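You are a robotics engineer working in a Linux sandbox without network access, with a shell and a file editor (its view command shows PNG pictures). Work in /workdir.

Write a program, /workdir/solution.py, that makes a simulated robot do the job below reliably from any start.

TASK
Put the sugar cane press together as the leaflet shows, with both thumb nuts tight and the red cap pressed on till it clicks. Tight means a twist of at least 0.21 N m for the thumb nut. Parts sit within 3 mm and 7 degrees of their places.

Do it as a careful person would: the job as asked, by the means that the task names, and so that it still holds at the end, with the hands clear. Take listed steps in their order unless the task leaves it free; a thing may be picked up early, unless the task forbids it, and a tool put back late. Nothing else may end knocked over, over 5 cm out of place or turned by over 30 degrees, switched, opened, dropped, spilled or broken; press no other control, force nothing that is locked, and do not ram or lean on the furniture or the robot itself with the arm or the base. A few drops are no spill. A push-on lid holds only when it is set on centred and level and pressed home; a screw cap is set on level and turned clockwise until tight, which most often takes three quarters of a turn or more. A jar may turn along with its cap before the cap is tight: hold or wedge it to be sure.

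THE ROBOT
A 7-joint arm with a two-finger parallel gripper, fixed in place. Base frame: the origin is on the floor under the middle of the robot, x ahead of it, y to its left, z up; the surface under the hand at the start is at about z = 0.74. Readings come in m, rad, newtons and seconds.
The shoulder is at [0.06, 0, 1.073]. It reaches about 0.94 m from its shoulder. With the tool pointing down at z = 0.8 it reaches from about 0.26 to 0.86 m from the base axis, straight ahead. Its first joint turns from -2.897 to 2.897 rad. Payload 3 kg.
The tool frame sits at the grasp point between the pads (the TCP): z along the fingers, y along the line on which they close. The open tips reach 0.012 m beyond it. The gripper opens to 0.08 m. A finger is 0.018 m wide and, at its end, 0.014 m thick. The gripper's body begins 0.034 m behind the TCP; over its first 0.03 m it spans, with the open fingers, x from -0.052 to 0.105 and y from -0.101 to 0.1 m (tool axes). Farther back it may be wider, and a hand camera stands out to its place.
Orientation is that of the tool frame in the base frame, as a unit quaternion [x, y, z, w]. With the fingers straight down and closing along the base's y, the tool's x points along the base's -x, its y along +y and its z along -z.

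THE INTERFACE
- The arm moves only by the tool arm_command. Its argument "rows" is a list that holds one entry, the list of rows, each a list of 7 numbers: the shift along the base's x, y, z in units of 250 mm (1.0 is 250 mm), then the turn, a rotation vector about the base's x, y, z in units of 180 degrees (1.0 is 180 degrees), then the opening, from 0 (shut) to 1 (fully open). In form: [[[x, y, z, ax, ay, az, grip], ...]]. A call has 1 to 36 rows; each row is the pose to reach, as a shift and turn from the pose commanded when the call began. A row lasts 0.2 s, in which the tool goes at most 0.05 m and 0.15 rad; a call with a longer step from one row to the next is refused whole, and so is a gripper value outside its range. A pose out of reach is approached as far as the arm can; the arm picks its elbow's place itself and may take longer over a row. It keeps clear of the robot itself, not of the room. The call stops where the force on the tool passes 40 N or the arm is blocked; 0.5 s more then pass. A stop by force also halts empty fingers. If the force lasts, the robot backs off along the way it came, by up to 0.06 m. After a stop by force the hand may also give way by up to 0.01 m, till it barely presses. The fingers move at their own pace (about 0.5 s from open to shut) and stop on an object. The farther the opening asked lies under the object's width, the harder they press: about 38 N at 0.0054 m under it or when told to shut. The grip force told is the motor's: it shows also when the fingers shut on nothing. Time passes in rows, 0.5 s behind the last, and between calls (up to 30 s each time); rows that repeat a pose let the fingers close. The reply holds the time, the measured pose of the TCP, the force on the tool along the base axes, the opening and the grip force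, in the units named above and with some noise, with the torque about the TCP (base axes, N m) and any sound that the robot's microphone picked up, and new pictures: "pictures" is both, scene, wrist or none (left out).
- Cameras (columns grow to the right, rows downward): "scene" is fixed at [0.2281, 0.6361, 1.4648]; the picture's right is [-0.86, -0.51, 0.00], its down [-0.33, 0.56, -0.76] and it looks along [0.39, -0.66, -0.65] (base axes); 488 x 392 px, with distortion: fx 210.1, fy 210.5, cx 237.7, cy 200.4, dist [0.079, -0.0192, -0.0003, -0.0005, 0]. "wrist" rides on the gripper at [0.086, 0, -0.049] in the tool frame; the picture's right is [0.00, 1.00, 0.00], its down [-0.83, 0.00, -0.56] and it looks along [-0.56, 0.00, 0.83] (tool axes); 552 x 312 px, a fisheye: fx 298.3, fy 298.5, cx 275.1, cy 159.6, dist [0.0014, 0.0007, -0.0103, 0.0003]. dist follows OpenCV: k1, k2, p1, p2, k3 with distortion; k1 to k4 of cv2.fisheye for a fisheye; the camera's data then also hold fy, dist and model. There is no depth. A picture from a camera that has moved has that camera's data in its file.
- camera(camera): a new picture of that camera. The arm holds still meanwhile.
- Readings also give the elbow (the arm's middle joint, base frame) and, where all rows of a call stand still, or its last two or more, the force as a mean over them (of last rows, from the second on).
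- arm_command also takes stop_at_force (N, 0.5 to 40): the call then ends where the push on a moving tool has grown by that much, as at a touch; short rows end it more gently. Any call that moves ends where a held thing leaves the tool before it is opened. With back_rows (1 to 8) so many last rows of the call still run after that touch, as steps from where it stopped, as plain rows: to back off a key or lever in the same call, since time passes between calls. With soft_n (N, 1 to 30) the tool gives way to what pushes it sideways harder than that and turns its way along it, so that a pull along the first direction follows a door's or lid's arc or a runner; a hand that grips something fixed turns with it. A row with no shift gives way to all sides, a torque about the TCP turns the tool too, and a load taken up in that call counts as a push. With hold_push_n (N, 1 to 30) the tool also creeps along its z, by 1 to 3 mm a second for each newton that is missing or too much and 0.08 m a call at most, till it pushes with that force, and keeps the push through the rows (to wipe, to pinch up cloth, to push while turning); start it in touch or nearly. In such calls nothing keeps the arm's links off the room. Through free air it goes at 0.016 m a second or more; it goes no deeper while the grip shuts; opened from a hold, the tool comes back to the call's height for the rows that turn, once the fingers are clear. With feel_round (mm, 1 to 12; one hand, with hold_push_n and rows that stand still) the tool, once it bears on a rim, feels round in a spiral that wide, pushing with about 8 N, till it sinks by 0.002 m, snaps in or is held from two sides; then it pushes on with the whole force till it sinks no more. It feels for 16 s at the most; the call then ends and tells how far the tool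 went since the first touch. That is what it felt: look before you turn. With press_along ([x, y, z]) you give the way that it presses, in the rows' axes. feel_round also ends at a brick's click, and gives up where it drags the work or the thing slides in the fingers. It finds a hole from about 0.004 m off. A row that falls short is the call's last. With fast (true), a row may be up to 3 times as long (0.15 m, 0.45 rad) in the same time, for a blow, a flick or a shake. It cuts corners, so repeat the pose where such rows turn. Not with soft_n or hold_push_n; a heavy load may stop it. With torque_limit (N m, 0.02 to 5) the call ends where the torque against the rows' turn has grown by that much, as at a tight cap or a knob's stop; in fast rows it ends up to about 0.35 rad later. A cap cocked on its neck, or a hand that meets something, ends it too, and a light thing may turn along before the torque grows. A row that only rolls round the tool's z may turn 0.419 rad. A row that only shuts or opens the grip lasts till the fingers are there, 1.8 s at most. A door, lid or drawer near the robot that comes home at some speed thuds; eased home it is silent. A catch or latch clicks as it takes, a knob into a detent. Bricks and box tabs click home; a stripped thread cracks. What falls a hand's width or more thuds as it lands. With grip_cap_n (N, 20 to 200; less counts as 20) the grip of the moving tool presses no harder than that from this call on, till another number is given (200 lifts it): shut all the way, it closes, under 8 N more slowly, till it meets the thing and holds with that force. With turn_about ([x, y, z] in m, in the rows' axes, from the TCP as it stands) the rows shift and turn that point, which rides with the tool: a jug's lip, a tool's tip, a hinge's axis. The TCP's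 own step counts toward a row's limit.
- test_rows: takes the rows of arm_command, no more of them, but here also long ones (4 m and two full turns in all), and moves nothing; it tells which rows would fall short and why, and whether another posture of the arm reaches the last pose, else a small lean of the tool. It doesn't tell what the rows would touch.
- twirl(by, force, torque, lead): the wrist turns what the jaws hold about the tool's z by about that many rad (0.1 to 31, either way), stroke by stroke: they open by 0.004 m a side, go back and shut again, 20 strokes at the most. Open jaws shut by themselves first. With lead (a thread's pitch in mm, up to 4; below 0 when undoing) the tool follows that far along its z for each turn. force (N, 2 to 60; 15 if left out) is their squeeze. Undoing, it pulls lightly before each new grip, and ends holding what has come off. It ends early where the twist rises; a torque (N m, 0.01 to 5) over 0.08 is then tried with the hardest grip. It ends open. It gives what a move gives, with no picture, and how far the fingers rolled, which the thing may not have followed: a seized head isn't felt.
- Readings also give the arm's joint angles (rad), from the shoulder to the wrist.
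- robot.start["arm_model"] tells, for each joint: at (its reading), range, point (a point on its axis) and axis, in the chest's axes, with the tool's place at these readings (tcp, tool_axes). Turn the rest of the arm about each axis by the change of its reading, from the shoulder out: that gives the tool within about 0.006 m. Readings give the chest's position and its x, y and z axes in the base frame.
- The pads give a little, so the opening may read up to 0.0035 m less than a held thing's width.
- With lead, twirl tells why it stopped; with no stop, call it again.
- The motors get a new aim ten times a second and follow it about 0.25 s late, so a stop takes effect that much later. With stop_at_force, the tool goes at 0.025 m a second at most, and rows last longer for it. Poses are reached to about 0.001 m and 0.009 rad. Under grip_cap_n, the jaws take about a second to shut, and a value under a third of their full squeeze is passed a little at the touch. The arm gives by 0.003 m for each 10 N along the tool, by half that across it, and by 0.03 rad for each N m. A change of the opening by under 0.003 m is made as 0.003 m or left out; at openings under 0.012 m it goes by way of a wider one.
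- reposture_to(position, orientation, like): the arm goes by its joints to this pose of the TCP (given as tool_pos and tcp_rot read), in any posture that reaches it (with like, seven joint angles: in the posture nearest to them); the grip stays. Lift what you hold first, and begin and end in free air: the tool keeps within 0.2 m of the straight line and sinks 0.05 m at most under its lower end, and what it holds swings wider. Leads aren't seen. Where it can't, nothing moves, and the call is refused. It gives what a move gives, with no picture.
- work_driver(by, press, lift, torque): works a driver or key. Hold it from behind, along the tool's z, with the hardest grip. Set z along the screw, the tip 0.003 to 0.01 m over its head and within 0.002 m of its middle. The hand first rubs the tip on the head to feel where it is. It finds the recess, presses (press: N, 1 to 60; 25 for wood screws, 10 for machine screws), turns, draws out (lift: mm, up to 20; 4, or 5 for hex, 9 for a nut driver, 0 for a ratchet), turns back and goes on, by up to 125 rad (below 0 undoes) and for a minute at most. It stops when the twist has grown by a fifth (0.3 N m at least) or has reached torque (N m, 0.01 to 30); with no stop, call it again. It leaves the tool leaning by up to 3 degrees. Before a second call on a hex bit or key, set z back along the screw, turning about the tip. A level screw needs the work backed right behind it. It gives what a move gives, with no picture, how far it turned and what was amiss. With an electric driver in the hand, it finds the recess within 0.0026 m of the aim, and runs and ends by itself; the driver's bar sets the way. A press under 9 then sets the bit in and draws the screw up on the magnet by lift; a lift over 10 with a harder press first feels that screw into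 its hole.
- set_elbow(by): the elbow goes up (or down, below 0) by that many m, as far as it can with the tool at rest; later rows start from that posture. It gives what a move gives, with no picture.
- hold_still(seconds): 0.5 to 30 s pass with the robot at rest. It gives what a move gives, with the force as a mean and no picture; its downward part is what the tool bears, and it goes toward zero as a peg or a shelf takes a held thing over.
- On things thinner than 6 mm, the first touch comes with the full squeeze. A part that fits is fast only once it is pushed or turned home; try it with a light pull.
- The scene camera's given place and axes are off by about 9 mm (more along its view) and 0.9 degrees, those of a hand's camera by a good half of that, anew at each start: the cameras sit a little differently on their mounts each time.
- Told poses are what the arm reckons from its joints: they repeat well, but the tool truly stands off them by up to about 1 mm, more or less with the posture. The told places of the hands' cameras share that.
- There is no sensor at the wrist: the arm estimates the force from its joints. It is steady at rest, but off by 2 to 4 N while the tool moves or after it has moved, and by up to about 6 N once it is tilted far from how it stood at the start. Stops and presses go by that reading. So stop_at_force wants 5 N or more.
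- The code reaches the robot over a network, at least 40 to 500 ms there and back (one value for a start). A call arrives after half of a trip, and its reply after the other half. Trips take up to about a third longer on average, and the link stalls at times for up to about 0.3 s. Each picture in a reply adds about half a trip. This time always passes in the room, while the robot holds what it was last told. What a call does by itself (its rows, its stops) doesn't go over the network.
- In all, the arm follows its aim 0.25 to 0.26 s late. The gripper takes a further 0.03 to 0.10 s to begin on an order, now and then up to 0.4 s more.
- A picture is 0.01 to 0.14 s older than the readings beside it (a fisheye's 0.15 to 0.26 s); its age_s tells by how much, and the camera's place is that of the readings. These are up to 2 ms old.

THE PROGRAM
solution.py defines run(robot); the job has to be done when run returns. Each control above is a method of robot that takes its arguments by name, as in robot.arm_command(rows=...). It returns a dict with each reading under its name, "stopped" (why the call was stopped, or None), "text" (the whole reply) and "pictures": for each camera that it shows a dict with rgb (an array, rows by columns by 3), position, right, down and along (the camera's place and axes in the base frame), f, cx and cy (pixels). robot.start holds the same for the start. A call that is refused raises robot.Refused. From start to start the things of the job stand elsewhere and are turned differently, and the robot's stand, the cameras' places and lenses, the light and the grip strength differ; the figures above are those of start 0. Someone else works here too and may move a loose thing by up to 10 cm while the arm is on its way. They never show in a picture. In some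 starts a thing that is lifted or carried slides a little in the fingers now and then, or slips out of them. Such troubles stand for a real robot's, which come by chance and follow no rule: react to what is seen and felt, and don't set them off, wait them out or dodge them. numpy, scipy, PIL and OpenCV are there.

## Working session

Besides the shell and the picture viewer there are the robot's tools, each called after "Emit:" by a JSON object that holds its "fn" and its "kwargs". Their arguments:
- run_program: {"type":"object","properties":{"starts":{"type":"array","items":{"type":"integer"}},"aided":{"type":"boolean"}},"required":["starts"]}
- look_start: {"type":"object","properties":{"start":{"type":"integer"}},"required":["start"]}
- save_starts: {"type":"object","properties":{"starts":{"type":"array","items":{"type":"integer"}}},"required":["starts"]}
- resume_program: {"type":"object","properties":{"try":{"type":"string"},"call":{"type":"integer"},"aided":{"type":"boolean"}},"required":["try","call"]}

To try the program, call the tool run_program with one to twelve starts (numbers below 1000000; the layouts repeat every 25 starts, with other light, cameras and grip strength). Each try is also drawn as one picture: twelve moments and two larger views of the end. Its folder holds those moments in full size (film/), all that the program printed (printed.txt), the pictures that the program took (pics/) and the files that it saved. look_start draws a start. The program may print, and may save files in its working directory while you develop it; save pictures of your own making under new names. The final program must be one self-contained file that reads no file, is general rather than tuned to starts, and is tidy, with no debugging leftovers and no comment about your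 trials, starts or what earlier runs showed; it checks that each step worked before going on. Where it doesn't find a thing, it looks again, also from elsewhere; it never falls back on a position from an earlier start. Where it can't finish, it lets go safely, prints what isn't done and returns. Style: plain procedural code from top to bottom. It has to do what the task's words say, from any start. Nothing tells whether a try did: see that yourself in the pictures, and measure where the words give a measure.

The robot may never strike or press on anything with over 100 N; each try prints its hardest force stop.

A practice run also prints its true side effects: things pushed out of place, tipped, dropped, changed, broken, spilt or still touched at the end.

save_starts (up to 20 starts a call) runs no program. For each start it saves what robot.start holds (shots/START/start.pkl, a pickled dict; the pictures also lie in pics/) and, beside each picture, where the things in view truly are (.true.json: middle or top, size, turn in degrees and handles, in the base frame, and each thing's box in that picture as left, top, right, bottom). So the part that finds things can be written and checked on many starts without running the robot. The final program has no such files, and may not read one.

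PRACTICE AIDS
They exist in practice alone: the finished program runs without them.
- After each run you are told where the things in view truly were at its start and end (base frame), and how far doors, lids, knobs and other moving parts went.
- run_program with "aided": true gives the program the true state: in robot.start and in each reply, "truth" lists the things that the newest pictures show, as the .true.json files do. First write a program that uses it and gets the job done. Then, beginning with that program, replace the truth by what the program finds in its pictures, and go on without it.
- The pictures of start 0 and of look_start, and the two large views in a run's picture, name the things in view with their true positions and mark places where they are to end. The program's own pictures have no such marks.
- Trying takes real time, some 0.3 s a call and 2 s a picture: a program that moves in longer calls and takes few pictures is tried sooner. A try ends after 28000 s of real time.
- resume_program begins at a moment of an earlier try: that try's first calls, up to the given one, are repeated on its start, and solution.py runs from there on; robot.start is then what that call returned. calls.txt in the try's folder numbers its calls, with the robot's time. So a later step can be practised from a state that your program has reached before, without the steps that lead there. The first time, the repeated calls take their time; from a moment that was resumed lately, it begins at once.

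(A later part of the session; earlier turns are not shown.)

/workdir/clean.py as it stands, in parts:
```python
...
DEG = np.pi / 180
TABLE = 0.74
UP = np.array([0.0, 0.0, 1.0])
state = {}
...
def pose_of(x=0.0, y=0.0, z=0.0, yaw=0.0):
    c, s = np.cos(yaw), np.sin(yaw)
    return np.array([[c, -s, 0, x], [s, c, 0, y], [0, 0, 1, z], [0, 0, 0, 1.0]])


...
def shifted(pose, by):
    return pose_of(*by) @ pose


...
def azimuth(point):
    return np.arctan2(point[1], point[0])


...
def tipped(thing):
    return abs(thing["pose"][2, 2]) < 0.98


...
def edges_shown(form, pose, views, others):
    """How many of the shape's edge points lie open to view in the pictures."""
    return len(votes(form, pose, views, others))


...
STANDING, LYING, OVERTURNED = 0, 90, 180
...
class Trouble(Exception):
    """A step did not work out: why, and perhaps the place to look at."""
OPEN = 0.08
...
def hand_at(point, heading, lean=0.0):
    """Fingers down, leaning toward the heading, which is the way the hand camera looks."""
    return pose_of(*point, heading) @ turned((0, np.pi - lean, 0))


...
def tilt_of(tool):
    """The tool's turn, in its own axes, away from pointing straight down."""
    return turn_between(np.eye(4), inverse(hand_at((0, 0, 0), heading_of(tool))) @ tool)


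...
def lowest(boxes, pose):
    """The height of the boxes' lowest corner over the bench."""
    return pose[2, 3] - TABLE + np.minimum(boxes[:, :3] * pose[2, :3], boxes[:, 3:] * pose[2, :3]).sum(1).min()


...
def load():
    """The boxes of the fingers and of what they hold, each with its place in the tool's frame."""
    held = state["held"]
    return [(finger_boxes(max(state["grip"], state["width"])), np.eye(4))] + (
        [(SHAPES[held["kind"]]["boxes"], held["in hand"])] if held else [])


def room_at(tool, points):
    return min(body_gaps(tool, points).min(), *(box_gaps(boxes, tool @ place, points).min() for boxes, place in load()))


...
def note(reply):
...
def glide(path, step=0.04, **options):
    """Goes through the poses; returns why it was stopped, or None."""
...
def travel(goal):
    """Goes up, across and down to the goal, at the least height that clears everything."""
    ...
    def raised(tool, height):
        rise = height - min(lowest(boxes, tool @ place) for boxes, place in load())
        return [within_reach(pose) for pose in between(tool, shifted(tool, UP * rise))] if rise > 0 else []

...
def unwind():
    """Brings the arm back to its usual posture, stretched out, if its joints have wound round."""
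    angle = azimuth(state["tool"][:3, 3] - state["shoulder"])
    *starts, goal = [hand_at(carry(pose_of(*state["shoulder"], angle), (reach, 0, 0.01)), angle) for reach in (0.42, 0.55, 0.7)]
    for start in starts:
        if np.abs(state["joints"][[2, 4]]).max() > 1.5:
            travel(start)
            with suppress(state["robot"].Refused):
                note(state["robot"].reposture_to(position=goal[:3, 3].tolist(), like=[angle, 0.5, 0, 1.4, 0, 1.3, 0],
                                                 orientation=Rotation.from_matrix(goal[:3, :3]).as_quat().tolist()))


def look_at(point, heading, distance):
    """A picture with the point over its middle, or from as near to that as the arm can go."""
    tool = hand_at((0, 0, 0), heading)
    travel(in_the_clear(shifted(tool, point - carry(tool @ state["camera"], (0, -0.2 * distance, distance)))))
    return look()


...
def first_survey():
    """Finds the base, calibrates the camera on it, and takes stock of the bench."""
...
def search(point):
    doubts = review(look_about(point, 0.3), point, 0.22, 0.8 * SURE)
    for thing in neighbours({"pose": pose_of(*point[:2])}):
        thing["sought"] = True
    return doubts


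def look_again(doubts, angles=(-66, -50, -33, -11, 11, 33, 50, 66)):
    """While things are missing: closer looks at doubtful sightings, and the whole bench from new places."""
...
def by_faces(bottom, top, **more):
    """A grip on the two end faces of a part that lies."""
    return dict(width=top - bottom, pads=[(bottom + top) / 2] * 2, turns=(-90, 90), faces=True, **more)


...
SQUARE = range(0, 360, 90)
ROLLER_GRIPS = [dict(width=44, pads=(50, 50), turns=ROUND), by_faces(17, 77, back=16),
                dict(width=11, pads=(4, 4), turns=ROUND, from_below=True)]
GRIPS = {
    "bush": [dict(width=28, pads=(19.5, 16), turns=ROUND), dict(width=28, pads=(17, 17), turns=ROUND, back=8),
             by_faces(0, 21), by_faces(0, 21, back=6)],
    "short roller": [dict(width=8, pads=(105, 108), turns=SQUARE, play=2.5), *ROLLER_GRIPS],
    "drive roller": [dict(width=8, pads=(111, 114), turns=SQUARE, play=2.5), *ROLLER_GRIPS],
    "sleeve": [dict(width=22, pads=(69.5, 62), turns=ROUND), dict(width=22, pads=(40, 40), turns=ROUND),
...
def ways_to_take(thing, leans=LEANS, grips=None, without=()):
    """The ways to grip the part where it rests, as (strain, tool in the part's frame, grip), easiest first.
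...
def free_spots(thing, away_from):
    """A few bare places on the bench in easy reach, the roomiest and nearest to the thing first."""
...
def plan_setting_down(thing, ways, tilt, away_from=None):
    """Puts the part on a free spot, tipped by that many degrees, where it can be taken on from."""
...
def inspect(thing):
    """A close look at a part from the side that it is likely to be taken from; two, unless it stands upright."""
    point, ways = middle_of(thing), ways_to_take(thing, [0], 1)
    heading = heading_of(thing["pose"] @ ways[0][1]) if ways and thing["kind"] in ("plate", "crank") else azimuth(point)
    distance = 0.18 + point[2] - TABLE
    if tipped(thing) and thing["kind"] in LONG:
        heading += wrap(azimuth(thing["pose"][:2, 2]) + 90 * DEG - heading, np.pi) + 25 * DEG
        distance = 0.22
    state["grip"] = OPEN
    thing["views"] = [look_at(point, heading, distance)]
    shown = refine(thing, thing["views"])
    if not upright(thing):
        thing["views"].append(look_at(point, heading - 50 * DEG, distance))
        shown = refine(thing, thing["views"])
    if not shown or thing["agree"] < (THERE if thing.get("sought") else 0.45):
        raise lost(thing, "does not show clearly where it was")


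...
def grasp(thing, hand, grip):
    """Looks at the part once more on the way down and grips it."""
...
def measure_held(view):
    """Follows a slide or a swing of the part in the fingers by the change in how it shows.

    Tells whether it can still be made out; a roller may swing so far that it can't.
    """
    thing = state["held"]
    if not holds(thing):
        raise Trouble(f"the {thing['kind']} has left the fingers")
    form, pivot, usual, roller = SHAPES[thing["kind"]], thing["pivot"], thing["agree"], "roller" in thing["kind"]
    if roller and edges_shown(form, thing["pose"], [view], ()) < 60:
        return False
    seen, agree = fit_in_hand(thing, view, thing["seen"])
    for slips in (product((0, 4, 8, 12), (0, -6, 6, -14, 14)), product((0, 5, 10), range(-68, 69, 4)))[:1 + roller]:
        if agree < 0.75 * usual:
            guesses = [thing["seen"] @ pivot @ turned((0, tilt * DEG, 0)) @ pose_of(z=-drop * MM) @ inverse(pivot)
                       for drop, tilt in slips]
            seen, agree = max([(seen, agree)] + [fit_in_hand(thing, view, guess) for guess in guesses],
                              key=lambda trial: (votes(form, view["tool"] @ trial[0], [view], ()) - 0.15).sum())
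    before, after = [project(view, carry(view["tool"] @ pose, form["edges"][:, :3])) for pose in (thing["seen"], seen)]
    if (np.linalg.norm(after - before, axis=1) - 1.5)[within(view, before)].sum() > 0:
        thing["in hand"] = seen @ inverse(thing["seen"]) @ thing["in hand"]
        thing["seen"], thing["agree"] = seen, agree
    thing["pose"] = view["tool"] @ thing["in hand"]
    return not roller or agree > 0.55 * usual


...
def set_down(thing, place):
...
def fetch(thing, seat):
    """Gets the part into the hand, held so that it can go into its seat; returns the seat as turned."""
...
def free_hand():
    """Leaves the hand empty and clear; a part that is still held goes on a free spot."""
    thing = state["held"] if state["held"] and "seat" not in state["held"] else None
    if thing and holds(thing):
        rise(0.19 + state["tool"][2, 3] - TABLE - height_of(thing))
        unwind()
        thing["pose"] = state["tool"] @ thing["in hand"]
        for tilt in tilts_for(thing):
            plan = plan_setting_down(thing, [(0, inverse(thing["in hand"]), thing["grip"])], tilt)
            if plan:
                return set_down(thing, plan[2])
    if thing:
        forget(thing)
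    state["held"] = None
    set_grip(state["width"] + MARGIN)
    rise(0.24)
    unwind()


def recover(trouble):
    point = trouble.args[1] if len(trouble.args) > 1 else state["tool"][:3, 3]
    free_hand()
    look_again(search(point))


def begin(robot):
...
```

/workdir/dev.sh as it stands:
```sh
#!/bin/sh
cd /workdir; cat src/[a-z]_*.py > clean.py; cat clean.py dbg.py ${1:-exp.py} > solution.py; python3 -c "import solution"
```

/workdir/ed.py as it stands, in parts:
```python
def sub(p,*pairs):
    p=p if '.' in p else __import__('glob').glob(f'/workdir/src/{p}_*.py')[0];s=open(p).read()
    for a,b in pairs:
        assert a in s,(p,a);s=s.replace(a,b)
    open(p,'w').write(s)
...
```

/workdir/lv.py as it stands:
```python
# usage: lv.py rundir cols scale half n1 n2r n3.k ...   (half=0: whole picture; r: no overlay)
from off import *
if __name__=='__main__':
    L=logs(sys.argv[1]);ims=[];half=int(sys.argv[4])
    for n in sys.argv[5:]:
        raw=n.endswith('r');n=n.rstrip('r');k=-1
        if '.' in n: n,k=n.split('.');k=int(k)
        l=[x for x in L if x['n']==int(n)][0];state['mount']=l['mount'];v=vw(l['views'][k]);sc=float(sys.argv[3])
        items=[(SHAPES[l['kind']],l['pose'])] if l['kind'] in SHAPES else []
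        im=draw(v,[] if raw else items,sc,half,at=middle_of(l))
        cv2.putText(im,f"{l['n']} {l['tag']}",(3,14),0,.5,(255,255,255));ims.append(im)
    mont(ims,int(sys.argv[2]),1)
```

```bash
cd /workdir && for r in 3 2 9 12 16 13; do echo "=== $r"; grep -v '^$' runs/041_start$r/printed.txt | grep -E "gripped|set down|RESULT|Setback|\* stop|leant|CRASH|corners" | sed -E 's/ F [0-9]+ at.*//; s/a move fell short .*/short/; s/; the commanded.* \[/ [/' | cut -c1-120 | awk '{printf "%s%s", $0, (/gripped/?" -> ":"\n")}' | sed -E 's/[0-9]+ [0-9]+ set down [a-z ]+//'; done
```

```text
=== 3
4 143 gripped bush w 26.6 lean -30 0.85 -> [369.8 293.9  14. ] up 0.00 yaw 153 tilt 80 lean 50
10 192 gripped bush w 20.9 lean -0 0.82 -> [371.9 292.7  14. ] up 0.00 yaw -169 tilt 90 lean -0
Setback: the bush does not show clearly where it was
20 258 gripped bush w 20.9 lean 35 0.69 -> [371.9 292.7  14. ] up 0.00 yaw -93 tilt 90 lean 0
Setback: the bush does not show clearly where it was
30 335 gripped bush w 27.0 lean -25 0.78 ->   * stop 343 stopped in row 3: the held thing left the tool [365.3 295.6  37. ]
Setback: short
36 398 gripped bush w 26.2 lean -14 0.71 -> [348.8 298.   12.5] up 1.00 yaw -60 tilt 25 lean 50
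41 453 gripped short roller w 42.9 lean 50 0.70 -> [494.1  68.9  22.2] up 0.00 yaw -58 tilt 80 lean -29
Setback: the short roller is not between the pads
Setback: the short roller is not between the pads
RESULT short roller seatable True
58 653 gripped cap w 20.9 lean -25 0.66 -> [ 689.8 -170.9   10.8] up -0.00 yaw 118 tilt 70 lean 46
Setback: the cap does not show clearly where it was
68 728 gripped cap w 16.3 lean 0 0.42 -> [ 571.9 -307.3   10.8] up -0.00 yaw 150 tilt 90 lean 0
74 769 gripped cap w 16.3 lean 35 0.47 -> [ 571.9 -307.3   10.8] up 0.00 yaw -109 tilt 90 lean -0
80 806 gripped cap w 20.9 lean -25 0.42 -> [ 571.9 -310.7    8. ] up 1.00 yaw 90 tilt 20 lean 45
RESULT cap stands again
=== 2
4 135 gripped nut w 29.3 lean 45 0.50 -> [ 756.7 -116.3   14.3] up 0.00 yaw 173 tilt 70 lean -25
Setback: the nut does not show clearly where it was
13 198 gripped nut w 28.6 lean 45 0.62 -> [ 418.6 -178.1   14.3] up 0.00 yaw -94 tilt 70 lean -25
Setback: the nut does not show clearly where it was
21 268 gripped nut w 28.6 lean 45 0.55 -> [ 418.6 -178.1   14.3] up 0.00 yaw -118 tilt 70 lean -25
Setback: the nut does not show clearly where it was
29 330 gripped nut w 28.6 lean 45 0.49 -> [ 418.6 -178.1   14.3] up 0.00 yaw -118 tilt 70 lean -25
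34 370 gripped sleeve w 21.1 lean -45 0.53 -> [540.2 366.9  11. ] up 0.00 yaw -73 tilt 85 lean 40
40 412 gripped sleeve w 72.0 lean -0 0.90 -> [501.1 366.3  11. ] up 0.00 yaw -36 tilt 90 lean -0
46 444 gripped sleeve w 72.0 lean 35 0.89 -> [501.1 366.3  11. ] up 0.00 yaw -80 tilt 90 lean 0
Setback: the sleeve does not show clearly where it was
Setback: the sleeve is not where it was
Setback: short
Setback: short
60 570 gripped crank w 21.8 lean -15 0.66 -> [358.4 351.   12. ] up 0.00 yaw -150 tilt 70 lean 58
66 620 gripped crank w 6.7 lean 0 0.73 ->   * stop 622 stopped in row 6: the held thing left the tool [382.3 344.1  43.7]
Setback: short
71 671 gripped crank w 6.7 lean 35 0.51 -> [360.4 346.8  12. ] up -0.00 yaw -120 tilt 86 lean 36
77 716 gripped crank w 21.6 lean 45 0.58 -> [363.1 346.3  22. ] up 1.00 yaw -90 tilt 5 lean -40
RESULT crank stands again
=== 9
RESULT drive roller cannot be laid
5 130 gripped sleeve w 21.5 lean -45 0.71 -> [492.  283.1  11. ] up 0.00 yaw 64 tilt 85 lean 40
11 170 gripped sleeve w 71.8 lean -0 0.84 -> [452. 282.  11.] up 0.00 yaw 104 tilt 90 lean -0
17 202 gripped sleeve w 71.8 lean 35 0.86 -> [452. 282.  11.] up -0.00 yaw -116 tilt 90 lean -0
Setback: the sleeve does not show clearly where it was
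27 259 gripped sleeve w 21.3 lean 40 0.74 -> [452. 282.  36.] up 1.00 yaw 120 tilt 0 lean -50
RESULT sleeve stands again
33 303 gripped nut w 29.3 lean 45 0.45 -> [ 732.  -163.1   14.3] up 0.00 yaw -127 tilt 70 lean -25
Setback: the nut does not show clearly where it was
42 365 gripped nut w 29.1 lean 45 0.50 -> [ 732.  -163.1   14.3] up 0.00 yaw -127 tilt 70 lean -25
Setback: the nut does not show clearly where it was
51 429 gripped nut w 28.9 lean 45 0.47 -> [ 732.  -163.1   14.3] up 0.00 yaw -127 tilt 70 lean -25
Setback: the nut does not show clearly where it was
60 496 gripped nut w 28.7 lean 45 0.52 -> [ 732.  -163.1   14.3] up 0.00 yaw -64 tilt 70 lean -19
=== 12
4 124 gripped crank w 22.0 lean -40 0.64 -> [ 531.4 -462.4   12. ] up 0.00 yaw 150 tilt 85 lean 45
10 162 gripped crank w 6.5 lean -0 0.60 -> [ 530.9 -463.4   12. ] up 0.00 yaw -180 tilt 90 lean 0
16 192 gripped crank w 6.7 lean 36 0.73 -> Setback: short
RESULT crank stands again
22 252 gripped cap w 21.1 lean 45 0.57 -> [ 653.  -207.    10.8] up 0.00 yaw -41 tilt 70 lean -25
28 293 gripped cap w 16.4 lean 0 0.40 -> [ 650.9 -203.4   10.8] up -0.00 yaw 109 tilt 90 lean 0
34 322 gripped cap w 16.6 lean 35 0.46 -> [ 650.9 -203.4   10.8] up 0.00 yaw -113 tilt 90 lean -0
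40 356 gripped cap w 21.1 lean -20 0.79 -> [ 653.1 -207.2    8. ] up 1.00 yaw 120 tilt 25 lean 45
Setback: the cap does not show clearly where it was
RESULT cap stands again
49 421 gripped bush w 26.3 lean -30 0.74 -> [429.6 178.8  14. ] up 0.00 yaw -97 tilt 80 lean 50
  * stop 460 stopped in row 1: the force on the tool passed its limit at 40 N (the readings are from af [429.1 177.2  23
55 461 gripped bush w 20.9 lean 0 0.67 -> [430.9 176.6  14. ] up 0.00 yaw -56 tilt 90 lean -0
61 492 gripped bush w 20.9 lean 35 0.83 -> [430.9 176.6  14. ] up 0.00 yaw -120 tilt 90 lean -0
67 519 gripped bush w 26.3 lean -15 0.62 -> [427.8 181.9  12.5] up 1.00 yaw -60 tilt 25 lean 50
RESULT bush stands again
=== 16
4 145 gripped bush w 26.9 lean -25 0.83 -> [509.6 350.3  14. ] up 0.00 yaw 103 tilt 75 lean 50
10 189 gripped bush w 21.0 lean 0 0.76 -> [511.5 347.   14. ] up 0.00 yaw 138 tilt 90 lean -0
Setback: the bush does not show clearly where it was
19 266 gripped bush w 21.0 lean 35 0.60 -> [511.5 347.   14. ] up -0.00 yaw -82 tilt 90 lean 0
25 307 gripped bush w 26.3 lean -15 0.67 -> [511.5 353.1  12.5] up 1.00 yaw -90 tilt 25 lean 50
RESULT bush stands again
32 366 gripped short roller w 42.8 lean 50 0.44 -> [631.5 402.7  22.2] up 0.00 yaw -52 tilt 80 lean -30
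Setback: the short roller is not between the pads
Setback: the short roller is not between the pads
RESULT short roller seatable True
47 552 gripped cap w 21.3 lean 45 0.66 -> [ 691.5 -217.2   10.8] up 0.00 yaw -57 tilt 70 lean -25
Setback: the cap does not show clearly where it was
57 641 gripped cap w 16.5 lean -0 0.45 -> [ 691.5 -213.    10.8] up -0.00 yaw 60 tilt 90 lean -0
63 686 gripped cap w 16.8 lean 35 0.35 -> [ 691.5 -213.    10.8] up 0.00 yaw 151 tilt 90 lean 1
69 737 gripped cap w 21.0 lean 0 0.32 -> [ 691.5 -213.    10.8] up 0.00 yaw 61 tilt 90 lean -0
75 780 gripped cap w 21.0 lean -25 0.14 -> [ 691.5 -216.4    8. ] up 1.00 yaw 90 tilt 20 lean 45
RESULT cap stands again
=== 13
4 119 gripped nut w 29.1 lean -25 0.90 -> [447.4 -92.9  14.3] up 0.00 yaw -29 tilt 70 lean 45
Setback: the nut does not show clearly where it was
13 183 gripped nut w 29.3 lean -25 0.65 -> [ 623.  -335.4   14.3] up 0.00 yaw -85 tilt 70 lean 45
Setback: the nut does not show clearly where it was
21 256 gripped nut w 28.9 lean 45 0.54 -> [ 618.5 -332.9   14.3] up 0.00 yaw -143 tilt 70 lean -25
Setback: the nut does not show clearly where it was
29 314 gripped nut w 29.1 lean 45 0.54 -> [ 618.5 -332.9   14.3] up 0.00 yaw -178 tilt 70 lean -25
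34 355 gripped sleeve w 21.5 lean -45 0.78 -> [442.4 330.6  11. ] up 0.00 yaw 116 tilt 85 lean 40
40 390 gripped sleeve w 71.8 lean -0 0.35 -> [403.  349.7  11. ] up 0.00 yaw 127 tilt 90 lean -14
46 419 gripped sleeve w 71.8 lean 35 0.90 -> [403.  349.7  11. ] up -0.00 yaw -116 tilt 90 lean -0
52 451 gripped sleeve w 21.3 lean 45 0.75 -> [403.  349.7  36. ] up 1.00 yaw -150 tilt 0 lean -44
RESULT sleeve stands again
58 496 gripped crank w 21.9 lean -30 0.65 -> [ 405.4 -250.3   12. ] up 0.00 yaw 90 tilt 80 lean 50
64 537 gripped crank w 6.7 lean -0 0.67 -> [ 403.  -250.3   12. ] up -0.00 yaw 30 tilt 90 lean -0
70 570 gripped crank w 6.7 lean 35 0.65 -> [ 403.  -250.3   12. ] up -0.00 yaw 30 tilt 90 lean 35
76 600 gripped crank w 22.0 lean 45 0.48 -> [ 402. -252.   22.] up 1.00 yaw 150 tilt 5 lean -37
RESULT crank stands again
```

```bash
cd /workdir && grep -B4 -A1 "not between" runs/041_start3/printed.txt runs/041_start16/printed.txt | cut -c26-170; echo; grep -B5 -A2 "fell short" runs/041_start12/printed.txt | cut -c1-200; echo; grep -B4 -A3 "stop 460" runs/041_start12/printed.txt | cut -c1-250; echo; grep -v '^$' runs/041_start2/printed.txt | sed -n '/^46 /,/^60 /p' | cut -c1-200
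```

```text
xt-44 473 located short roller 0.54/0.55 d [-1.5  6.5] -0 up 0.0
xt-45 478 located short roller 0.56/0.58 d [-0.3  0.8] -0 up 0.0
xt-46 485 located short roller 0.58/0.60 d [ 0.2 -0.6] 0 up 0.0
xt-  forget short roller [492.1  75.4  22.2] up 0.00 yaw -58 w 61.9
xt:Setback: the short roller is not between the pads
xt-47 516 base base 0.72 d [ 0.1 -0.3] -0.24

xt-49 550 located short roller 0.64/0.64 d [0.1 0.3] -0 up 0.0
xt-50 555 located short roller 0.64/0.68 d [0.5 0.1] -0 up 0.0
xt-51 565 located short roller 0.54/0.51 d [0.2 0.5] 0 up 0.0
xt-  forget short roller [492.   75.3  22.2] up 0.00 yaw -33 w 61.9
xt:Setback: the short roller is not between the pads
xt-52 596 base base 0.78 d [-0.5  0.2] 0.11

txt-35 392 located short roller 0.53/0.54 d [-2.5  7.9] 1 up 0.0
txt-36 397 located short roller 0.56/0.59 d [-0.1  0.2] 0 up 0.0
txt-37 402 located short roller 0.56/0.54 d [-0.2 -0.1] -0 up 0.0
txt-  forget short roller [629.8 410.8  22.2] up 0.00 yaw -118 w 61.9
txt:Setback: the short roller is not between the pads
txt-38 430 stock base cpu 3 missing [] short roller 0.62 [630.6 410.6  22.2] up -0.00 yaw -89

txt-  * joints [ 0.6  0.6  0.1  1.9 -1.4  0.4 -1.3]
txt-41 459 located short roller 0.53/0.48 d [ 0.7 -0.8] -1 up -0.0
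txt-  * joints [ 0.6  0.8  0.   1.8 -1.4  0.4 -1.3]
txt-  forget short roller [630.4 410.6  22.2] up -0.00 yaw -80 w 61.9
txt:Setback: the short roller is not between the pads
txt-42 496 stock base cpu 3 missing [] short roller 0.61 [630.3 410.7  22.2] up -0.00 yaw -89

14 177 located crank 0.64/0.69 d [-0.3  0.3] -0 up 0.0
15 185 located crank 0.60/0.45 d [ 0.3 -0.4] 0 up 0.0
16 192 gripped crank w 6.7 lean 36 0.73 F 40 at [-38.3  -3.9 -21. ]
17 196 held crank 0.64 d [-0.1 -0.   0.2] rot [  0.2 -14.    0.1] SLID WIDE
  * 198 out of reach, approached as far as the arm can row 2 (row 2: the arm is stretched; short by 0.009 m and 0.122 rad)
Setback: a move fell short (None)
  forget crank [ 530.3 -461.8  183.2] up -0.00 yaw 180 w 6.7
  * 202 heard thud

51 438 set down bush [429.6 178.8  14. ] up 0.00 yaw -97 tilt 80 lean 50
52 445 located bush 0.81/0.81 d [-1.1 -0.1] 1 up 0.0
53 448 located bush 0.81/0.76 d [-0.1  0.1] -0 up 0.0
54 454 located bush 0.82/0.85 d [-0.1  0.3] -0 up 0.0
  * stop 460 stopped in row 1: the force on the tool passed its limit at 40 N (the readings are from af [429.1 177.2  23.8]
55 461 gripped bush w 20.9 lean 0 0.67 F 40 at [ -0.1 -10.4   9.7]
56 464 held bush 0.84 d [-0.1  0.1 -0.3] rot [-0. -0. -0.]  
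57 472 set down bush [430.9 176.6  14. ] up 0.00 yaw -56 tilt 90 lean -0

46 444 gripped sleeve w 72.0 lean 35 0.89 F 27 at [ -0.  -36.1   9. ]
47 447 held sleeve 0.88 d [-0.2 -0.   0. ] rot [-0.  -0.1 -0. ]  
  * joints [-1.7 -0.8  2.4  2.   0.9  0.7 -1.5]
48 453 set down sleeve [501.1 366.3  11. ] up 0.00 yaw -80 tilt 90 lean 0
49 456 located sleeve 0.27/0.27 d [ 7.7 -2.5] -0 up 0.0
  * joints [-1.4 -0.6  2.   2.1  0.7  0.9 -0.9]
50 460 located sleeve 0.26/0.26 d [ 7.9 -3. ] -0 up 0.0
  forget sleeve [501.1 366.3  11. ] up 0.00 yaw -80 w 79.9
Setback: the sleeve does not show clearly where it was
51 485 base base 0.82 d [-1.4 -0.1] -0.09
52 485 stock base cpu 2 missing [] sleeve 0.67 [501.4 340.9  11. ] up 0.00 yaw 0
53 492 located sleeve 0.89/0.88 d [0.2 0.4] -0 up 0.0
54 496 located sleeve 0.88/0.84 d [-0.  -0.5] 0 up 0.0
55 506 located sleeve 0.65/0.01 d [-0.8 -0.4] -0 up -0.0
  forget sleeve [501.6 340.7  11. ] up -0.00 yaw 180 w 79.9
Setback: the sleeve is not where it was
  * joints [ 2.7  0.2 -2.   2.5 -0.8  0.3 -1.6]
  * 518 out of reach, approached as far as the arm can row 4 (row 4: the arm would meet the robot's body; short by 0.003 m and 0.052 rad)
Setback: a move fell short (None)
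  * 520 out of reach, approached as far as the arm can row 1 (row 1: the arm would meet the robot's body; short by 0.004 m and 0.07 rad)
Setback: a move fell short (None)
  * joints [ 2.9  0.6 -2.2  2.4  0.5  1.2 -0.6]
  * 524 out of reach, approached as far as the arm can row 1 (row 1: the arm would meet the robot's body; short by 0.004 m and 0.07 rad)
56 542 base base 0.78 d [ 0.6 -0.9] 0.12
57 542 stock base cpu 2 missing [] sleeve 0.60 [550.6 256.9  11. ] up 0.00 yaw 74
58 550 located crank 0.64/0.64 d [-0.4 -0.4] 0
59 563 located crank 0.59/0.56 d [-0.6  0. ] -0
60 570 gripped crank w 21.8 lean -15 0.66 F 27 at [ 11.9 -83.2  50. ]
```

```bash
cd /workdir && python3 lv.py 041_start12 2 1.3 0 16 17 2>&1 | tail -3
```

```text
(no output)
```

View /workdir/pics/m.png

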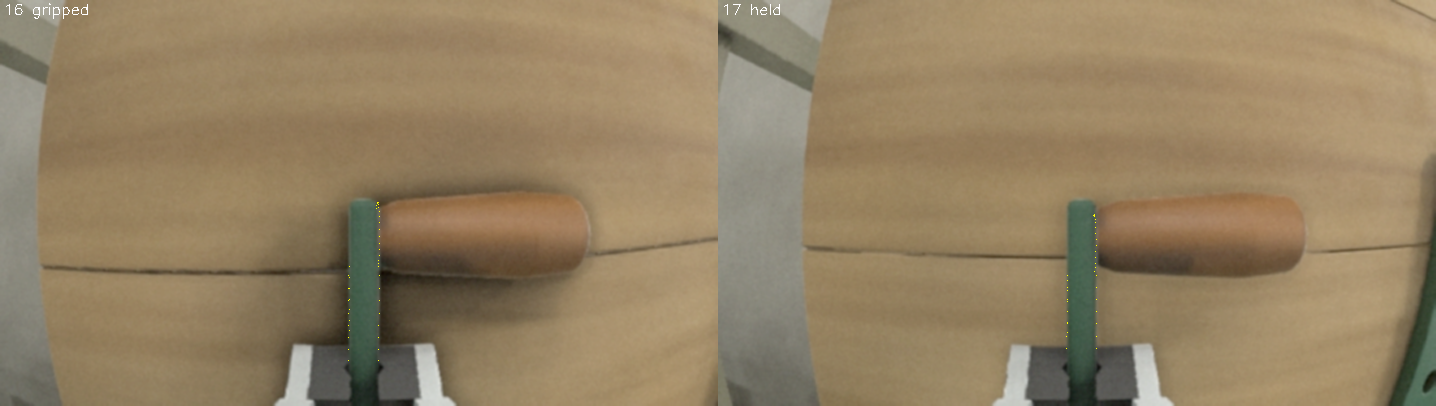

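```bash
cd /workdir && cat > e5.py <<'E'
from ed import *
sub('g',('by_faces(17, 77, back=16)','by_faces(16, 78, back=16)'),
('''    if roller and edges_shown(form, thing["pose"], [view], ()) < 60:
''','''    if "faces" in thing["grip"] or roller and edges_shown(form, thing["pose"], [view], ()) < 60:
'''),
('''    state["grip"] = OPEN
    thing["views"] = [look_at(point, heading, distance)]
''','''    state["grip"] = OPEN
    unwind()
    thing["views"] = [look_at(point, heading, distance)]
'''))
sub('e',('''            travel(start)
            with suppress(state["robot"].Refused):
                note(state["robot"].reposture_to(position=goal[:3, 3].tolist(), like=[angle, 0.5, 0, 1.4, 0, 1.3, 0],
                                                 orientation=Rotation.from_matrix(goal[:3, :3]).as_quat().tolist()))
''','''            with suppress(Trouble):
                travel(start)
            if state["tool"][2, 3] < start[2, 3] - 0.05:
                raise Trouble("the hand does not come up")
            with suppress(state["robot"].Refused):
                note(state["robot"].reposture_to(position=goal[:3, 3].tolist(), like=[angle, 0.5, 0, 1.4, 0, 1.3, 0],
                                                 orientation=Rotation.from_matrix(goal[:3, :3]).as_quat().tolist()))
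'''),
('''def room_at(tool, points):''','''def load_height(tool):
    """How far the fingers and what they hold are over the bench."""
    return min(lowest(boxes, tool @ place) for boxes, place in load())


def room_at(tool, points):'''),
('rise = height - min(lowest(boxes, tool @ place) for boxes, place in load())','rise = height - load_height(tool)'))
sub('h',('''                return set_down(thing, plan[2])
    if thing:
''','''                return set_down(thing, plan[2])
        for spot in islice(free_spots(thing, None), 1):
            tool = hand_at((*spot, TABLE), azimuth(spot))
            travel(shifted(tool, UP * (0.03 - load_height(tool))))
            glide([shifted(tool, UP * (-0.005 - load_height(tool)))], step=0.004, stop_at_force=5)
    if thing:
'''))
E
python3 e5.py && cat src/[a-z]_*.py > clean.py && sed -n '/^def unwind/,/^def look_at/p' src/e_motion.py && cat > exp_face.py <<'E'
def experiment(robot):
    begin(robot); first_survey(); trouble = None
    for kind in ("short roller", "drive roller"):
      faced = 0
      for k in range(5):
        try:
            if trouble: recover(trouble)
            trouble = None; state["tried"] = []
            t = [t for t in state["things"] if t["kind"] == kind][0]
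            inspect(t)
            if not tipped(t):
                ways = [w for w in ways_to_take(t) if w[2] is not GRIPS[kind][0]]
                plan = plan_setting_down(t, ways, LYING)
                if not plan: print("RESULT", kind, "cannot be laid"); break
            elif faced < 2:
                ways = [w for w in ways_to_take(t) if "faces" in w[2] and (faced == 0 or abs(tilt_of(t["pose"] @ w[1])[1]) > 34 * DEG)]
                plan = plan_setting_down(t, ways, LYING); faced += 1
                if not plan: print("RESULT", kind, "no face grip"); continue
            else:
                fetch(t, pose_of(.024, 0, .022)); print("RESULT fetched")
                keep = plan_setting_down; globals()["plan_setting_down"] = lambda *a: None
                try: free_hand()
                finally: globals()["plan_setting_down"] = keep
                look_again(search(state["tool"][:3, 3])); break
            grasp(t, *plan[:2]); set_down(t, plan[2])
        except (Trouble, robot.Refused) as e:
            print("Setback:", e.args[0]); trouble = e
E
./dev.sh exp_face.py
```

```text
def unwind():
    """Brings the arm back to its usual posture, stretched out, if its joints have wound round."""
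    angle = azimuth(state["tool"][:3, 3] - state["shoulder"])
    *starts, goal = [hand_at(carry(pose_of(*state["shoulder"], angle), (reach, 0, 0.01)), angle) for reach in (0.42, 0.55, 0.7)]
    for start in starts:
        if np.abs(state["joints"][[2, 4]]).max() > 1.5:
            with suppress(Trouble):
                travel(start)
            if state["tool"][2, 3] < start[2, 3] - 0.05:
                raise Trouble("the hand does not come up")
            with suppress(state["robot"].Refused):
                note(state["robot"].reposture_to(position=goal[:3, 3].tolist(), like=[angle, 0.5, 0, 1.4, 0, 1.3, 0],
                                                 orientation=Rotation.from_matrix(goal[:3, :3]).as_quat().tolist()))


def look_at(point, heading, distance):
```

Emit:
{"fn": "run_program", "kwargs": {"starts": [0,24,16,3]}}

```text
start 0: the program ran to its end; ended at 242 s after 102 calls; force stops 0; side effects: none; picture: runs/042_start0/film.png
truly, at the start (base frame, m): cane press base middle [0.635, -0.002, 0.807], turned -85.0 degrees; brass bush middle [0.574, 0.178, 0.75], turned 131.0 degrees; short roller middle [0.811, 0.319, 0.761], turned 112.0 degrees; spacer sleeve middle [0.515, 0.196, 0.776], turned 125.0 degrees; gear wheel middle [0.471, -0.23, 0.752], turned 119.0 degrees; brass bush middle [0.499, 0.314, 0.75], turned 110.0 degrees; drive roller middle [0.716, 0.438, 0.811], turned -159.0 degrees; spacer sleeve middle [0.547, 0.354, 0.776], turned -108.0 degrees; gear wheel middle [0.766, -0.23, 0.752], turned 83.0 degrees; top plate middle [0.668, -0.238, 0.746], turned -79.0 degrees; crank middle [0.782, -0.074, 0.771], turned -134.0 degrees; thumb nut middle [0.483, -0.079, 0.747], turned 144.0 degrees;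 thumb nut middle [0.526, -0.372, 0.747], turned 39.0 degrees; spindle cap middle [0.727, -0.413, 0.748], turned 29.0 degrees
truly, at the end (base frame, m): cane press base middle [0.635, -0.002, 0.807], turned -85.0 degrees; brass bush middle [0.574, 0.178, 0.75], turned 131.0 degrees; short roller middle [0.517, 0.527, 0.762], turned -44.0 degrees; spacer sleeve middle [0.515, 0.196, 0.776], turned 125.0 degrees; gear wheel middle [0.471, -0.23, 0.752], turned 119.0 degrees; brass bush middle [0.499, 0.314, 0.75], turned 110.0 degrees; drive roller middle [0.716, 0.438, 0.811], turned -159.0 degrees; spacer sleeve middle [0.547, 0.354, 0.776], turned -108.0 degrees; top plate middle [0.668, -0.238, 0.746], turned -79.0 degrees; crank middle [0.782, -0.074, 0.771], turned -134.0 degrees; thumb nut middle [0.483, -0.079, 0.747], turned 144.0 degrees; roller holder middle [0.716, 0.244, 0.753], turned -67.0 degrees
located short roller 0.57/0.58 d [0.  0.3] 0 up 0.0
8 135 located short roller 0.54/0.54 d [-0.2 -0.2] 0 up 0.0
9 139 located short roller 0.56/0.54 d [0.4 0.4] -0 up 0.0
10 148 located short roller 0.54/0.59 d [-1.  -0.1] 0 up 0.0
11 161 gripped short roller w 42.5 lean -10 0.34 F 38 at [49.  -0.1 -5. ]
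12 170 held short roller 0.39 d [ 0.   0.1 -0. ] rot [ 0.   0.3 -0. ]  
13 175 set down short roller [531.2 541.1  22.2] up -0.00 yaw 101 tilt 90 lean -10
14 179 located short roller 0.55/0.56 d [ 0.1 -0.1] -0 up -0.0
15 183 located short roller 0.55/0.56 d [0.1 0.4] 0 up -0.0
16 193 located short roller 0.49/0.48 d [-0.8  0.3] 0 up -0.0
17 202 gripped short roller w 7.9 lean 45 0.69 F 38 at [76.2  0.3 79.5]
RESULT fetched
  forget short roller [529.9 541.  189.9] up -0.00 yaw -80 w 7.9
18 232 stock base cpu 3 missing [] short roller 0.62 [509.4 519.2  22.2] up 0.00 yaw 46
19 242 located drive roller 0.62/0.61 d [-0.4  0.6] 4
RESULT drive roller cannot be laid
END 242 cpu 61
real 497

start 24: the program ran to its end; ended at 507 s after 236 calls; force stops 0; side effects: none; picture: runs/042_start24/film.png
truly, at the start (base frame, m): cane press base middle [0.672, 0.001, 0.807], turned -33.0 degrees; brass bush middle [0.578, 0.174, 0.75], turned -126.0 degrees; short roller middle [0.45, 0.244, 0.798], turned 138.0 degrees; spacer sleeve middle [0.493, 0.171, 0.776], turned 38.0 degrees; gear wheel middle [0.477, -0.226, 0.752], turned 49.0 degrees; brass bush middle [0.452, 0.377, 0.75], turned 101.0 degrees; drive roller middle [0.642, 0.204, 0.761], turned 99.0 degrees; spacer sleeve middle [0.437, 0.041, 0.776], turned 45.0 degrees; gear wheel middle [0.666, -0.332, 0.752], turned -49.0 degrees; top plate middle [0.575, -0.255, 0.746], turned -90.0 degrees; crank middle [0.739, -0.213, 0.771], turned 68.0 degrees; thumb nut middle [0.761, -0.363, 0.747], turned 144.0 degrees; thumb nut middle [0.69, -0.456, 0.747], turned 164.0 degrees; spindle cap middle [0.871, -0.248, 0.748], turned -63.0 degrees
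truly, at the end (base frame, m): cane press base middle [0.672, 0.001, 0.807], turned -33.0 degrees; brass bush middle [0.578, 0.174, 0.75], turned -126.0 degrees; short roller middle [0.342, 0.48, 0.762], turned -60.0 degrees; spacer sleeve middle [0.493, 0.171, 0.776], turned 38.0 degrees; gear wheel middle [0.477, -0.226, 0.752], turned 49.0 degrees; brass bush middle [0.452, 0.377, 0.75], turned 101.0 degrees; drive roller middle [0.542, 0.495, 0.762], turned -48.0 degrees; spacer sleeve middle [0.437, 0.041, 0.776], turned 45.0 degrees; gear wheel middle [0.666, -0.332, 0.752], turned -49.0 degrees; top plate middle [0.575, -0.255, 0.746], turned -90.0 degrees; crank middle [0.739, -0.213, 0.771], turned 68.0 degrees; thumb nut middle [0.761, -0.363, 0.747], turned 144.0 degrees; thumb nut middle [0.69, -0.456, 0.747], turned 164.0 degrees; spindle cap middle [0.871, -0.248, 0.748], turned -63.0 degrees; roller holder middle [0.762, 0.239, 0.753], turned -80.0 degrees
51 d [0.  0.4] 0 up -0.0
44 390 located drive roller 0.49/0.46 d [-0.4 -0.1] 0 up -0.0
  corners 10.6 11.2
  corners 11.2 8.1
45 408 gripped drive roller w 7.9 lean 35 0.26 F 42 at [93.7  0.4 68.3]
  forget drive roller [602.5 511.8  22.2] up -0.00 yaw -161 w 7.9
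Setback: the drive roller does not sit in the fingers as planned
46 428 stock base cpu 15 missing [] drive roller 0.56 [606.3 551.8  22.2] up -0.00 yaw -179
47 445 located drive roller 0.53/0.51 d [ 0.6 -0.5] -0 up -0.0
48 449 located drive roller 0.51/0.50 d [-0.3 -0.2] 0 up -0.0
49 453 located drive roller 0.55/0.55 d [0.3 0.5] 0 up -0.0
50 457 located drive roller 0.54/0.53 d [-0.2  0.2] -0 up -0.0
51 468 located drive roller 0.52/0.62 d [-0.6 -0.2] -0 up -0.0
52 476 gripped drive roller w 7.9 lean 35 0.58 F 41 at [94.5 -0.2 67.9]
RESULT fetched
  forget drive roller [606.3 551.5 190. ] up -0.00 yaw 173 w 7.9
53 507 stock base cpu 27 missing [] drive roller 0.57 [525.8 480.6  22.2] up 0.00 yaw 42
END 507 cpu 167
real 1006

start 16: the program ran to its end; ended at 131 s after 45 calls; force stops 0; side effects: none; picture: runs/042_start16/film.png
truly, at the start (base frame, m): cane press base middle [0.656, 0.002, 0.807], turned -87.0 degrees; brass bush middle [0.573, 0.349, 0.75], turned 104.0 degrees; short roller middle [0.903, 0.288, 0.798], turned 1.0 degrees; spacer sleeve middle [0.803, 0.069, 0.776], turned -113.0 degrees; gear wheel middle [0.428, -0.011, 0.752], turned 91.0 degrees; brass bush middle [0.774, -0.009, 0.75], turned 44.0 degrees; drive roller middle [0.505, 0.109, 0.811], turned 94.0 degrees; spacer sleeve middle [0.506, 0.201, 0.776], turned -80.0 degrees; gear wheel middle [0.378, -0.253, 0.752], turned 104.0 degrees; top plate middle [0.597, -0.231, 0.746], turned 100.0 degrees; crank middle [0.479, -0.355, 0.771], turned -90.0 degrees; thumb nut middle [0.807, -0.238, 0.747], turned -161.0 degrees; thumb nut middle [0.747, -0.29, 0.747], turned -39.0 degrees; spindle cap middle [0.715, -0.155, 0.748], turned 95.0 degrees
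truly, at the end (base frame, m): cane press base middle [0.656, 0.002, 0.807], turned -87.0 degrees; brass bush middle [0.573, 0.349, 0.75], turned 104.0 degrees; short roller middle [0.903, 0.288, 0.798], turned 1.0 degrees; spacer sleeve middle [0.803, 0.069, 0.776], turned -113.0 degrees; gear wheel middle [0.428, -0.011, 0.752], turned 91.0 degrees; brass bush middle [0.774, -0.009, 0.75], turned 44.0 degrees; drive roller middle [0.505, 0.109, 0.811], turned 94.0 degrees; spacer sleeve middle [0.506, 0.201, 0.776], turned -80.0 degrees; gear wheel middle [0.378, -0.253, 0.752], turned 104.0 degrees; top plate middle [0.597, -0.231, 0.746], turned 100.0 degrees; crank middle [0.479, -0.355, 0.771], turned -90.0 degrees; thumb nut middle [0.807, -0.238, 0.747], turned -161.0 degrees; thumb nut middle [0.747, -0.29, 0.747], turned -39.0 degrees; spindle cap middle [0.715, -0.155, 0.748], turned 95.0 degrees; roller holder middle [0.75, 0.245, 0.753], turned -90.0 degrees
1 90 stock base cpu 28 missing [] leaflet 0.81; holder 0.85; drive roller 0.63; short roller 0.78; plate 0.90; crank 0.83; gear 0.84; gear 0.80; sleeve 0.72; sleeve 0.72; bush 0.87; bush 0.83; nut 0.86; nut 0.84; cap 0.80
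2 125 located short roller 0.73/0.73 d [-0.3 -0.6] 2
RESULT short roller cannot be laid
3 131 located drive roller 0.68/0.68 d [0.3 0.1] 5
RESULT drive roller cannot be laid
END 131 cpu 35
real 251

start 3: the program ran to its end; ended at 306 s after 125 calls; force stops 0; side effects: none; picture: runs/042_start3/film.png
truly, at the start (base frame, m): cane press base middle [0.636, 0.15, 0.807], turned -90.0 degrees; brass bush middle [0.518, 0.221, 0.75], turned -133.0 degrees; short roller middle [0.769, 0.233, 0.798], turned -174.0 degrees; spacer sleeve middle [0.596, 0.482, 0.776], turned -78.0 degrees; gear wheel middle [0.697, -0.27, 0.752], turned 156.0 degrees; brass bush middle [0.661, 0.397, 0.75], turned -7.0 degrees; drive roller middle [0.543, 0.36, 0.811], turned -136.0 degrees; spacer sleeve middle [0.472, 0.391, 0.776], turned 172.0 degrees; gear wheel middle [0.441, 0.185, 0.752], turned -77.0 degrees; top plate middle [0.518, -0.055, 0.746], turned -16.0 degrees; crank middle [0.783, -0.072, 0.771], turned -58.0 degrees; thumb nut middle [0.661, -0.08, 0.747], turned -24.0 degrees; thumb nut middle [0.552, -0.185, 0.747], turned -147.0 degrees; spindle cap middle [0.739, -0.174, 0.748], turned 178.0 degrees
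truly, at the end (base frame, m): cane press base middle [0.636, 0.15, 0.807], turned -90.0 degrees; brass bush middle [0.518, 0.221, 0.75], turned -133.0 degrees; short roller middle [0.332, 0.32, 0.762], turned 120.0 degrees; spacer sleeve middle [0.596, 0.482, 0.776], turned -78.0 degrees; brass bush middle [0.661, 0.397, 0.75], turned -7.0 degrees; drive roller middle [0.543, 0.36, 0.811], turned -136.0 degrees; spacer sleeve middle [0.472, 0.391, 0.776], turned 172.0 degrees; gear wheel middle [0.441, 0.185, 0.752], turned -77.0 degrees; crank middle [0.783, -0.072, 0.771], turned -58.0 degrees; roller holder middle [0.75, 0.395, 0.753], turned -90.0 degrees; cane press leaflet middle [0.93, 0.237, 0.873], turned -92.0 degrees
 225 held short roller 0.47 d [0. 0. 0.] rot [0. 0. 0.]   UNCLEAR
16 233 set down short roller [311.9 332.6  22.2] up 0.00 yaw 91 tilt 90 lean 0
17 236 located short roller 0.23/0.23 d [83.4 43.5] 0 up -0.0
18 241 located short roller 0.22/0.20 d [82.7 43.1] 0 up -0.0
  forget short roller [311.9 332.6  22.2] up 0.00 yaw 91 w 79.8
Setback: the short roller does not show clearly where it was
19 261 stock base cpu 2 missing [] short roller 0.64 [321.9 314.6  22.2] up 0.00 yaw 42
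20 267 located short roller 0.54/0.54 d [ 0.3 -0. ] 0 up 0.0
21 271 located short roller 0.58/0.61 d [-0.2  0.4] -0 up 0.0
22 278 located short roller 0.53/0.48 d [0.2 0.3] -0 up 0.0
23 288 gripped short roller w 61.9 lean 35 0.45 F 36 at [ 0.5 47.2 19.2]
24 293 held short roller 0.45 d [0. 0. 0.] rot [0. 0. 0.]   UNCLEAR
25 301 set down short roller [311.9 332.6  22.2] up 0.00 yaw -57 tilt 90 lean -0
26 306 located drive roller 0.61/0.61 d [0.4 0.5] -9
RESULT drive roller cannot be laid
END 306 cpu 59
real 587
```

```bash
cd /workdir && for r in 0 24 3; do echo "=== $r"; grep -v '^$' runs/042_start$r/printed.txt | grep -E "gripped|set down|RESULT|Setback|\* stop|leant|CRASH|corners|stock|thud" | sed -E 's/ F [0-9]+ at.*//; s/a move fell short .*/short/; s/; the commanded.* \[/ [/' | cut -c1-120 | awk '{printf "%s%s", $0, (/gripped/?" -> ":"\n")}' | sed -E 's/[0-9]+ [0-9]+ set down [a-z ]+//'; done; python3 lv.py 042_start24 2 1.3 0 44 45 2>&1 | tail -3
```

```text
=== 0
1 70 stock base cpu 31 missing [] leaflet 0.80; holder 0.85; drive roller 0.76; short roller 0.68 [800.6 314.2  22.2] up
RESULT short roller no face grip
RESULT short roller no face grip
11 161 gripped short roller w 42.5 lean -10 0.34 -> [531.2 541.1  22.2] up -0.00 yaw 101 tilt 90 lean -10
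17 202 gripped short roller w 7.9 lean 45 0.69 -> RESULT fetched
18 232 stock base cpu 3 missing [] short roller 0.62 [509.4 519.2  22.2] up 0.00 yaw 46
RESULT drive roller cannot be laid
=== 24
1 66 stock base cpu 54 missing [] leaflet 0.83; holder 0.79; drive roller 0.62 [664.3 207.6  22.2] up 0.00 yaw -171; sho
4 125 gripped short roller w 43.1 lean 55 0.69 -> [384.2 274.1  22.2] up 0.00 yaw 40 tilt 85 lean -31
Setback: the short roller does not show clearly where it was
9 164 stock base cpu 10 missing [] short roller 0.53 [378.1 269.4  22.2] up 0.00 yaw -17
13 193 gripped short roller w 61.8 lean -0 0.46 -> [322.4 495.1  22.2] up -0.00 yaw 138 tilt 90 lean -0
19 225 gripped short roller w 61.8 lean 35 0.53 -> [322.4 495.1  22.2] up 0.00 yaw -69 tilt 90 lean 1
Setback: the short roller does not show clearly where it was
24 259 stock base cpu 2 missing [] short roller 0.64 [334.3 475.6  22.2] up 0.00 yaw 20
28 283 gripped drive roller w 61.8 lean -0 0.46 -> [602.4 475.1  22.2] up -0.00 yaw -73 tilt 90 lean -0
34 315 gripped drive roller w 61.8 lean -35 0.49 -> [602.4 475.1  22.2] up 0.00 yaw 95 tilt 90 lean -0
Setback: the drive roller does not show clearly where it was
39 350 stock base cpu 14 missing [] drive roller 0.56 [602.4 512.2  22.2] up -0.00 yaw -170
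  corners 10.6 11.2
  corners 11.2 8.1
45 408 gripped drive roller w 7.9 lean 35 0.26 -> Setback: the drive roller does not sit in the fingers as planned
46 428 stock base cpu 15 missing [] drive roller 0.56 [606.3 551.8  22.2] up -0.00 yaw -179
52 476 gripped drive roller w 7.9 lean 35 0.58 -> RESULT fetched
53 507 stock base cpu 27 missing [] drive roller 0.57 [525.8 480.6  22.2] up 0.00 yaw 42
=== 3
1 83 stock base cpu 28 missing [] leaflet 0.80; holder 0.88; drive roller 0.68; short roller 0.67; plate 0.84; crank 0.8
4 145 gripped short roller w 42.9 lean 55 0.75 -> [353.7 291.6  22.2] up 0.00 yaw -2 tilt 85 lean -30
Setback: the short roller does not show clearly where it was
10 194 stock base cpu 4 missing [] short roller 0.61 [364.4 299.1  22.2] up -0.00 yaw -28
14 221 gripped short roller w 61.9 lean 0 0.47 -> [311.9 332.6  22.2] up 0.00 yaw 91 tilt 90 lean 0
Setback: the short roller does not show clearly where it was
19 261 stock base cpu 2 missing [] short roller 0.64 [321.9 314.6  22.2] up 0.00 yaw 42
23 288 gripped short roller w 61.9 lean 35 0.45 -> [311.9 332.6  22.2] up 0.00 yaw -57 tilt 90 lean -0
RESULT drive roller cannot be laid
```

View /workdir/pics/m.png

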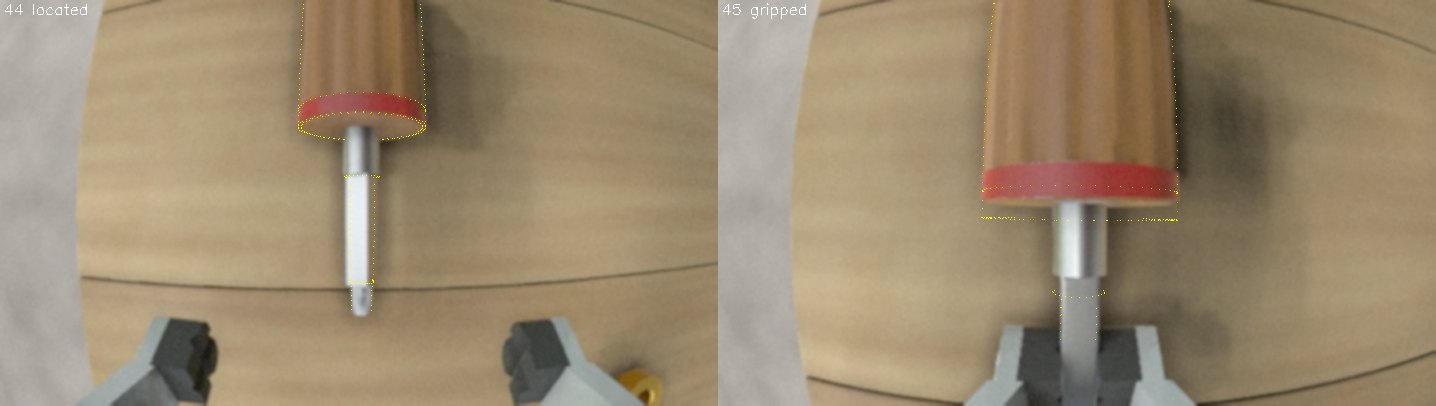

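```bash
cd /workdir && ./dev.sh && cp -r src src_043
```

```text
(no output)
```

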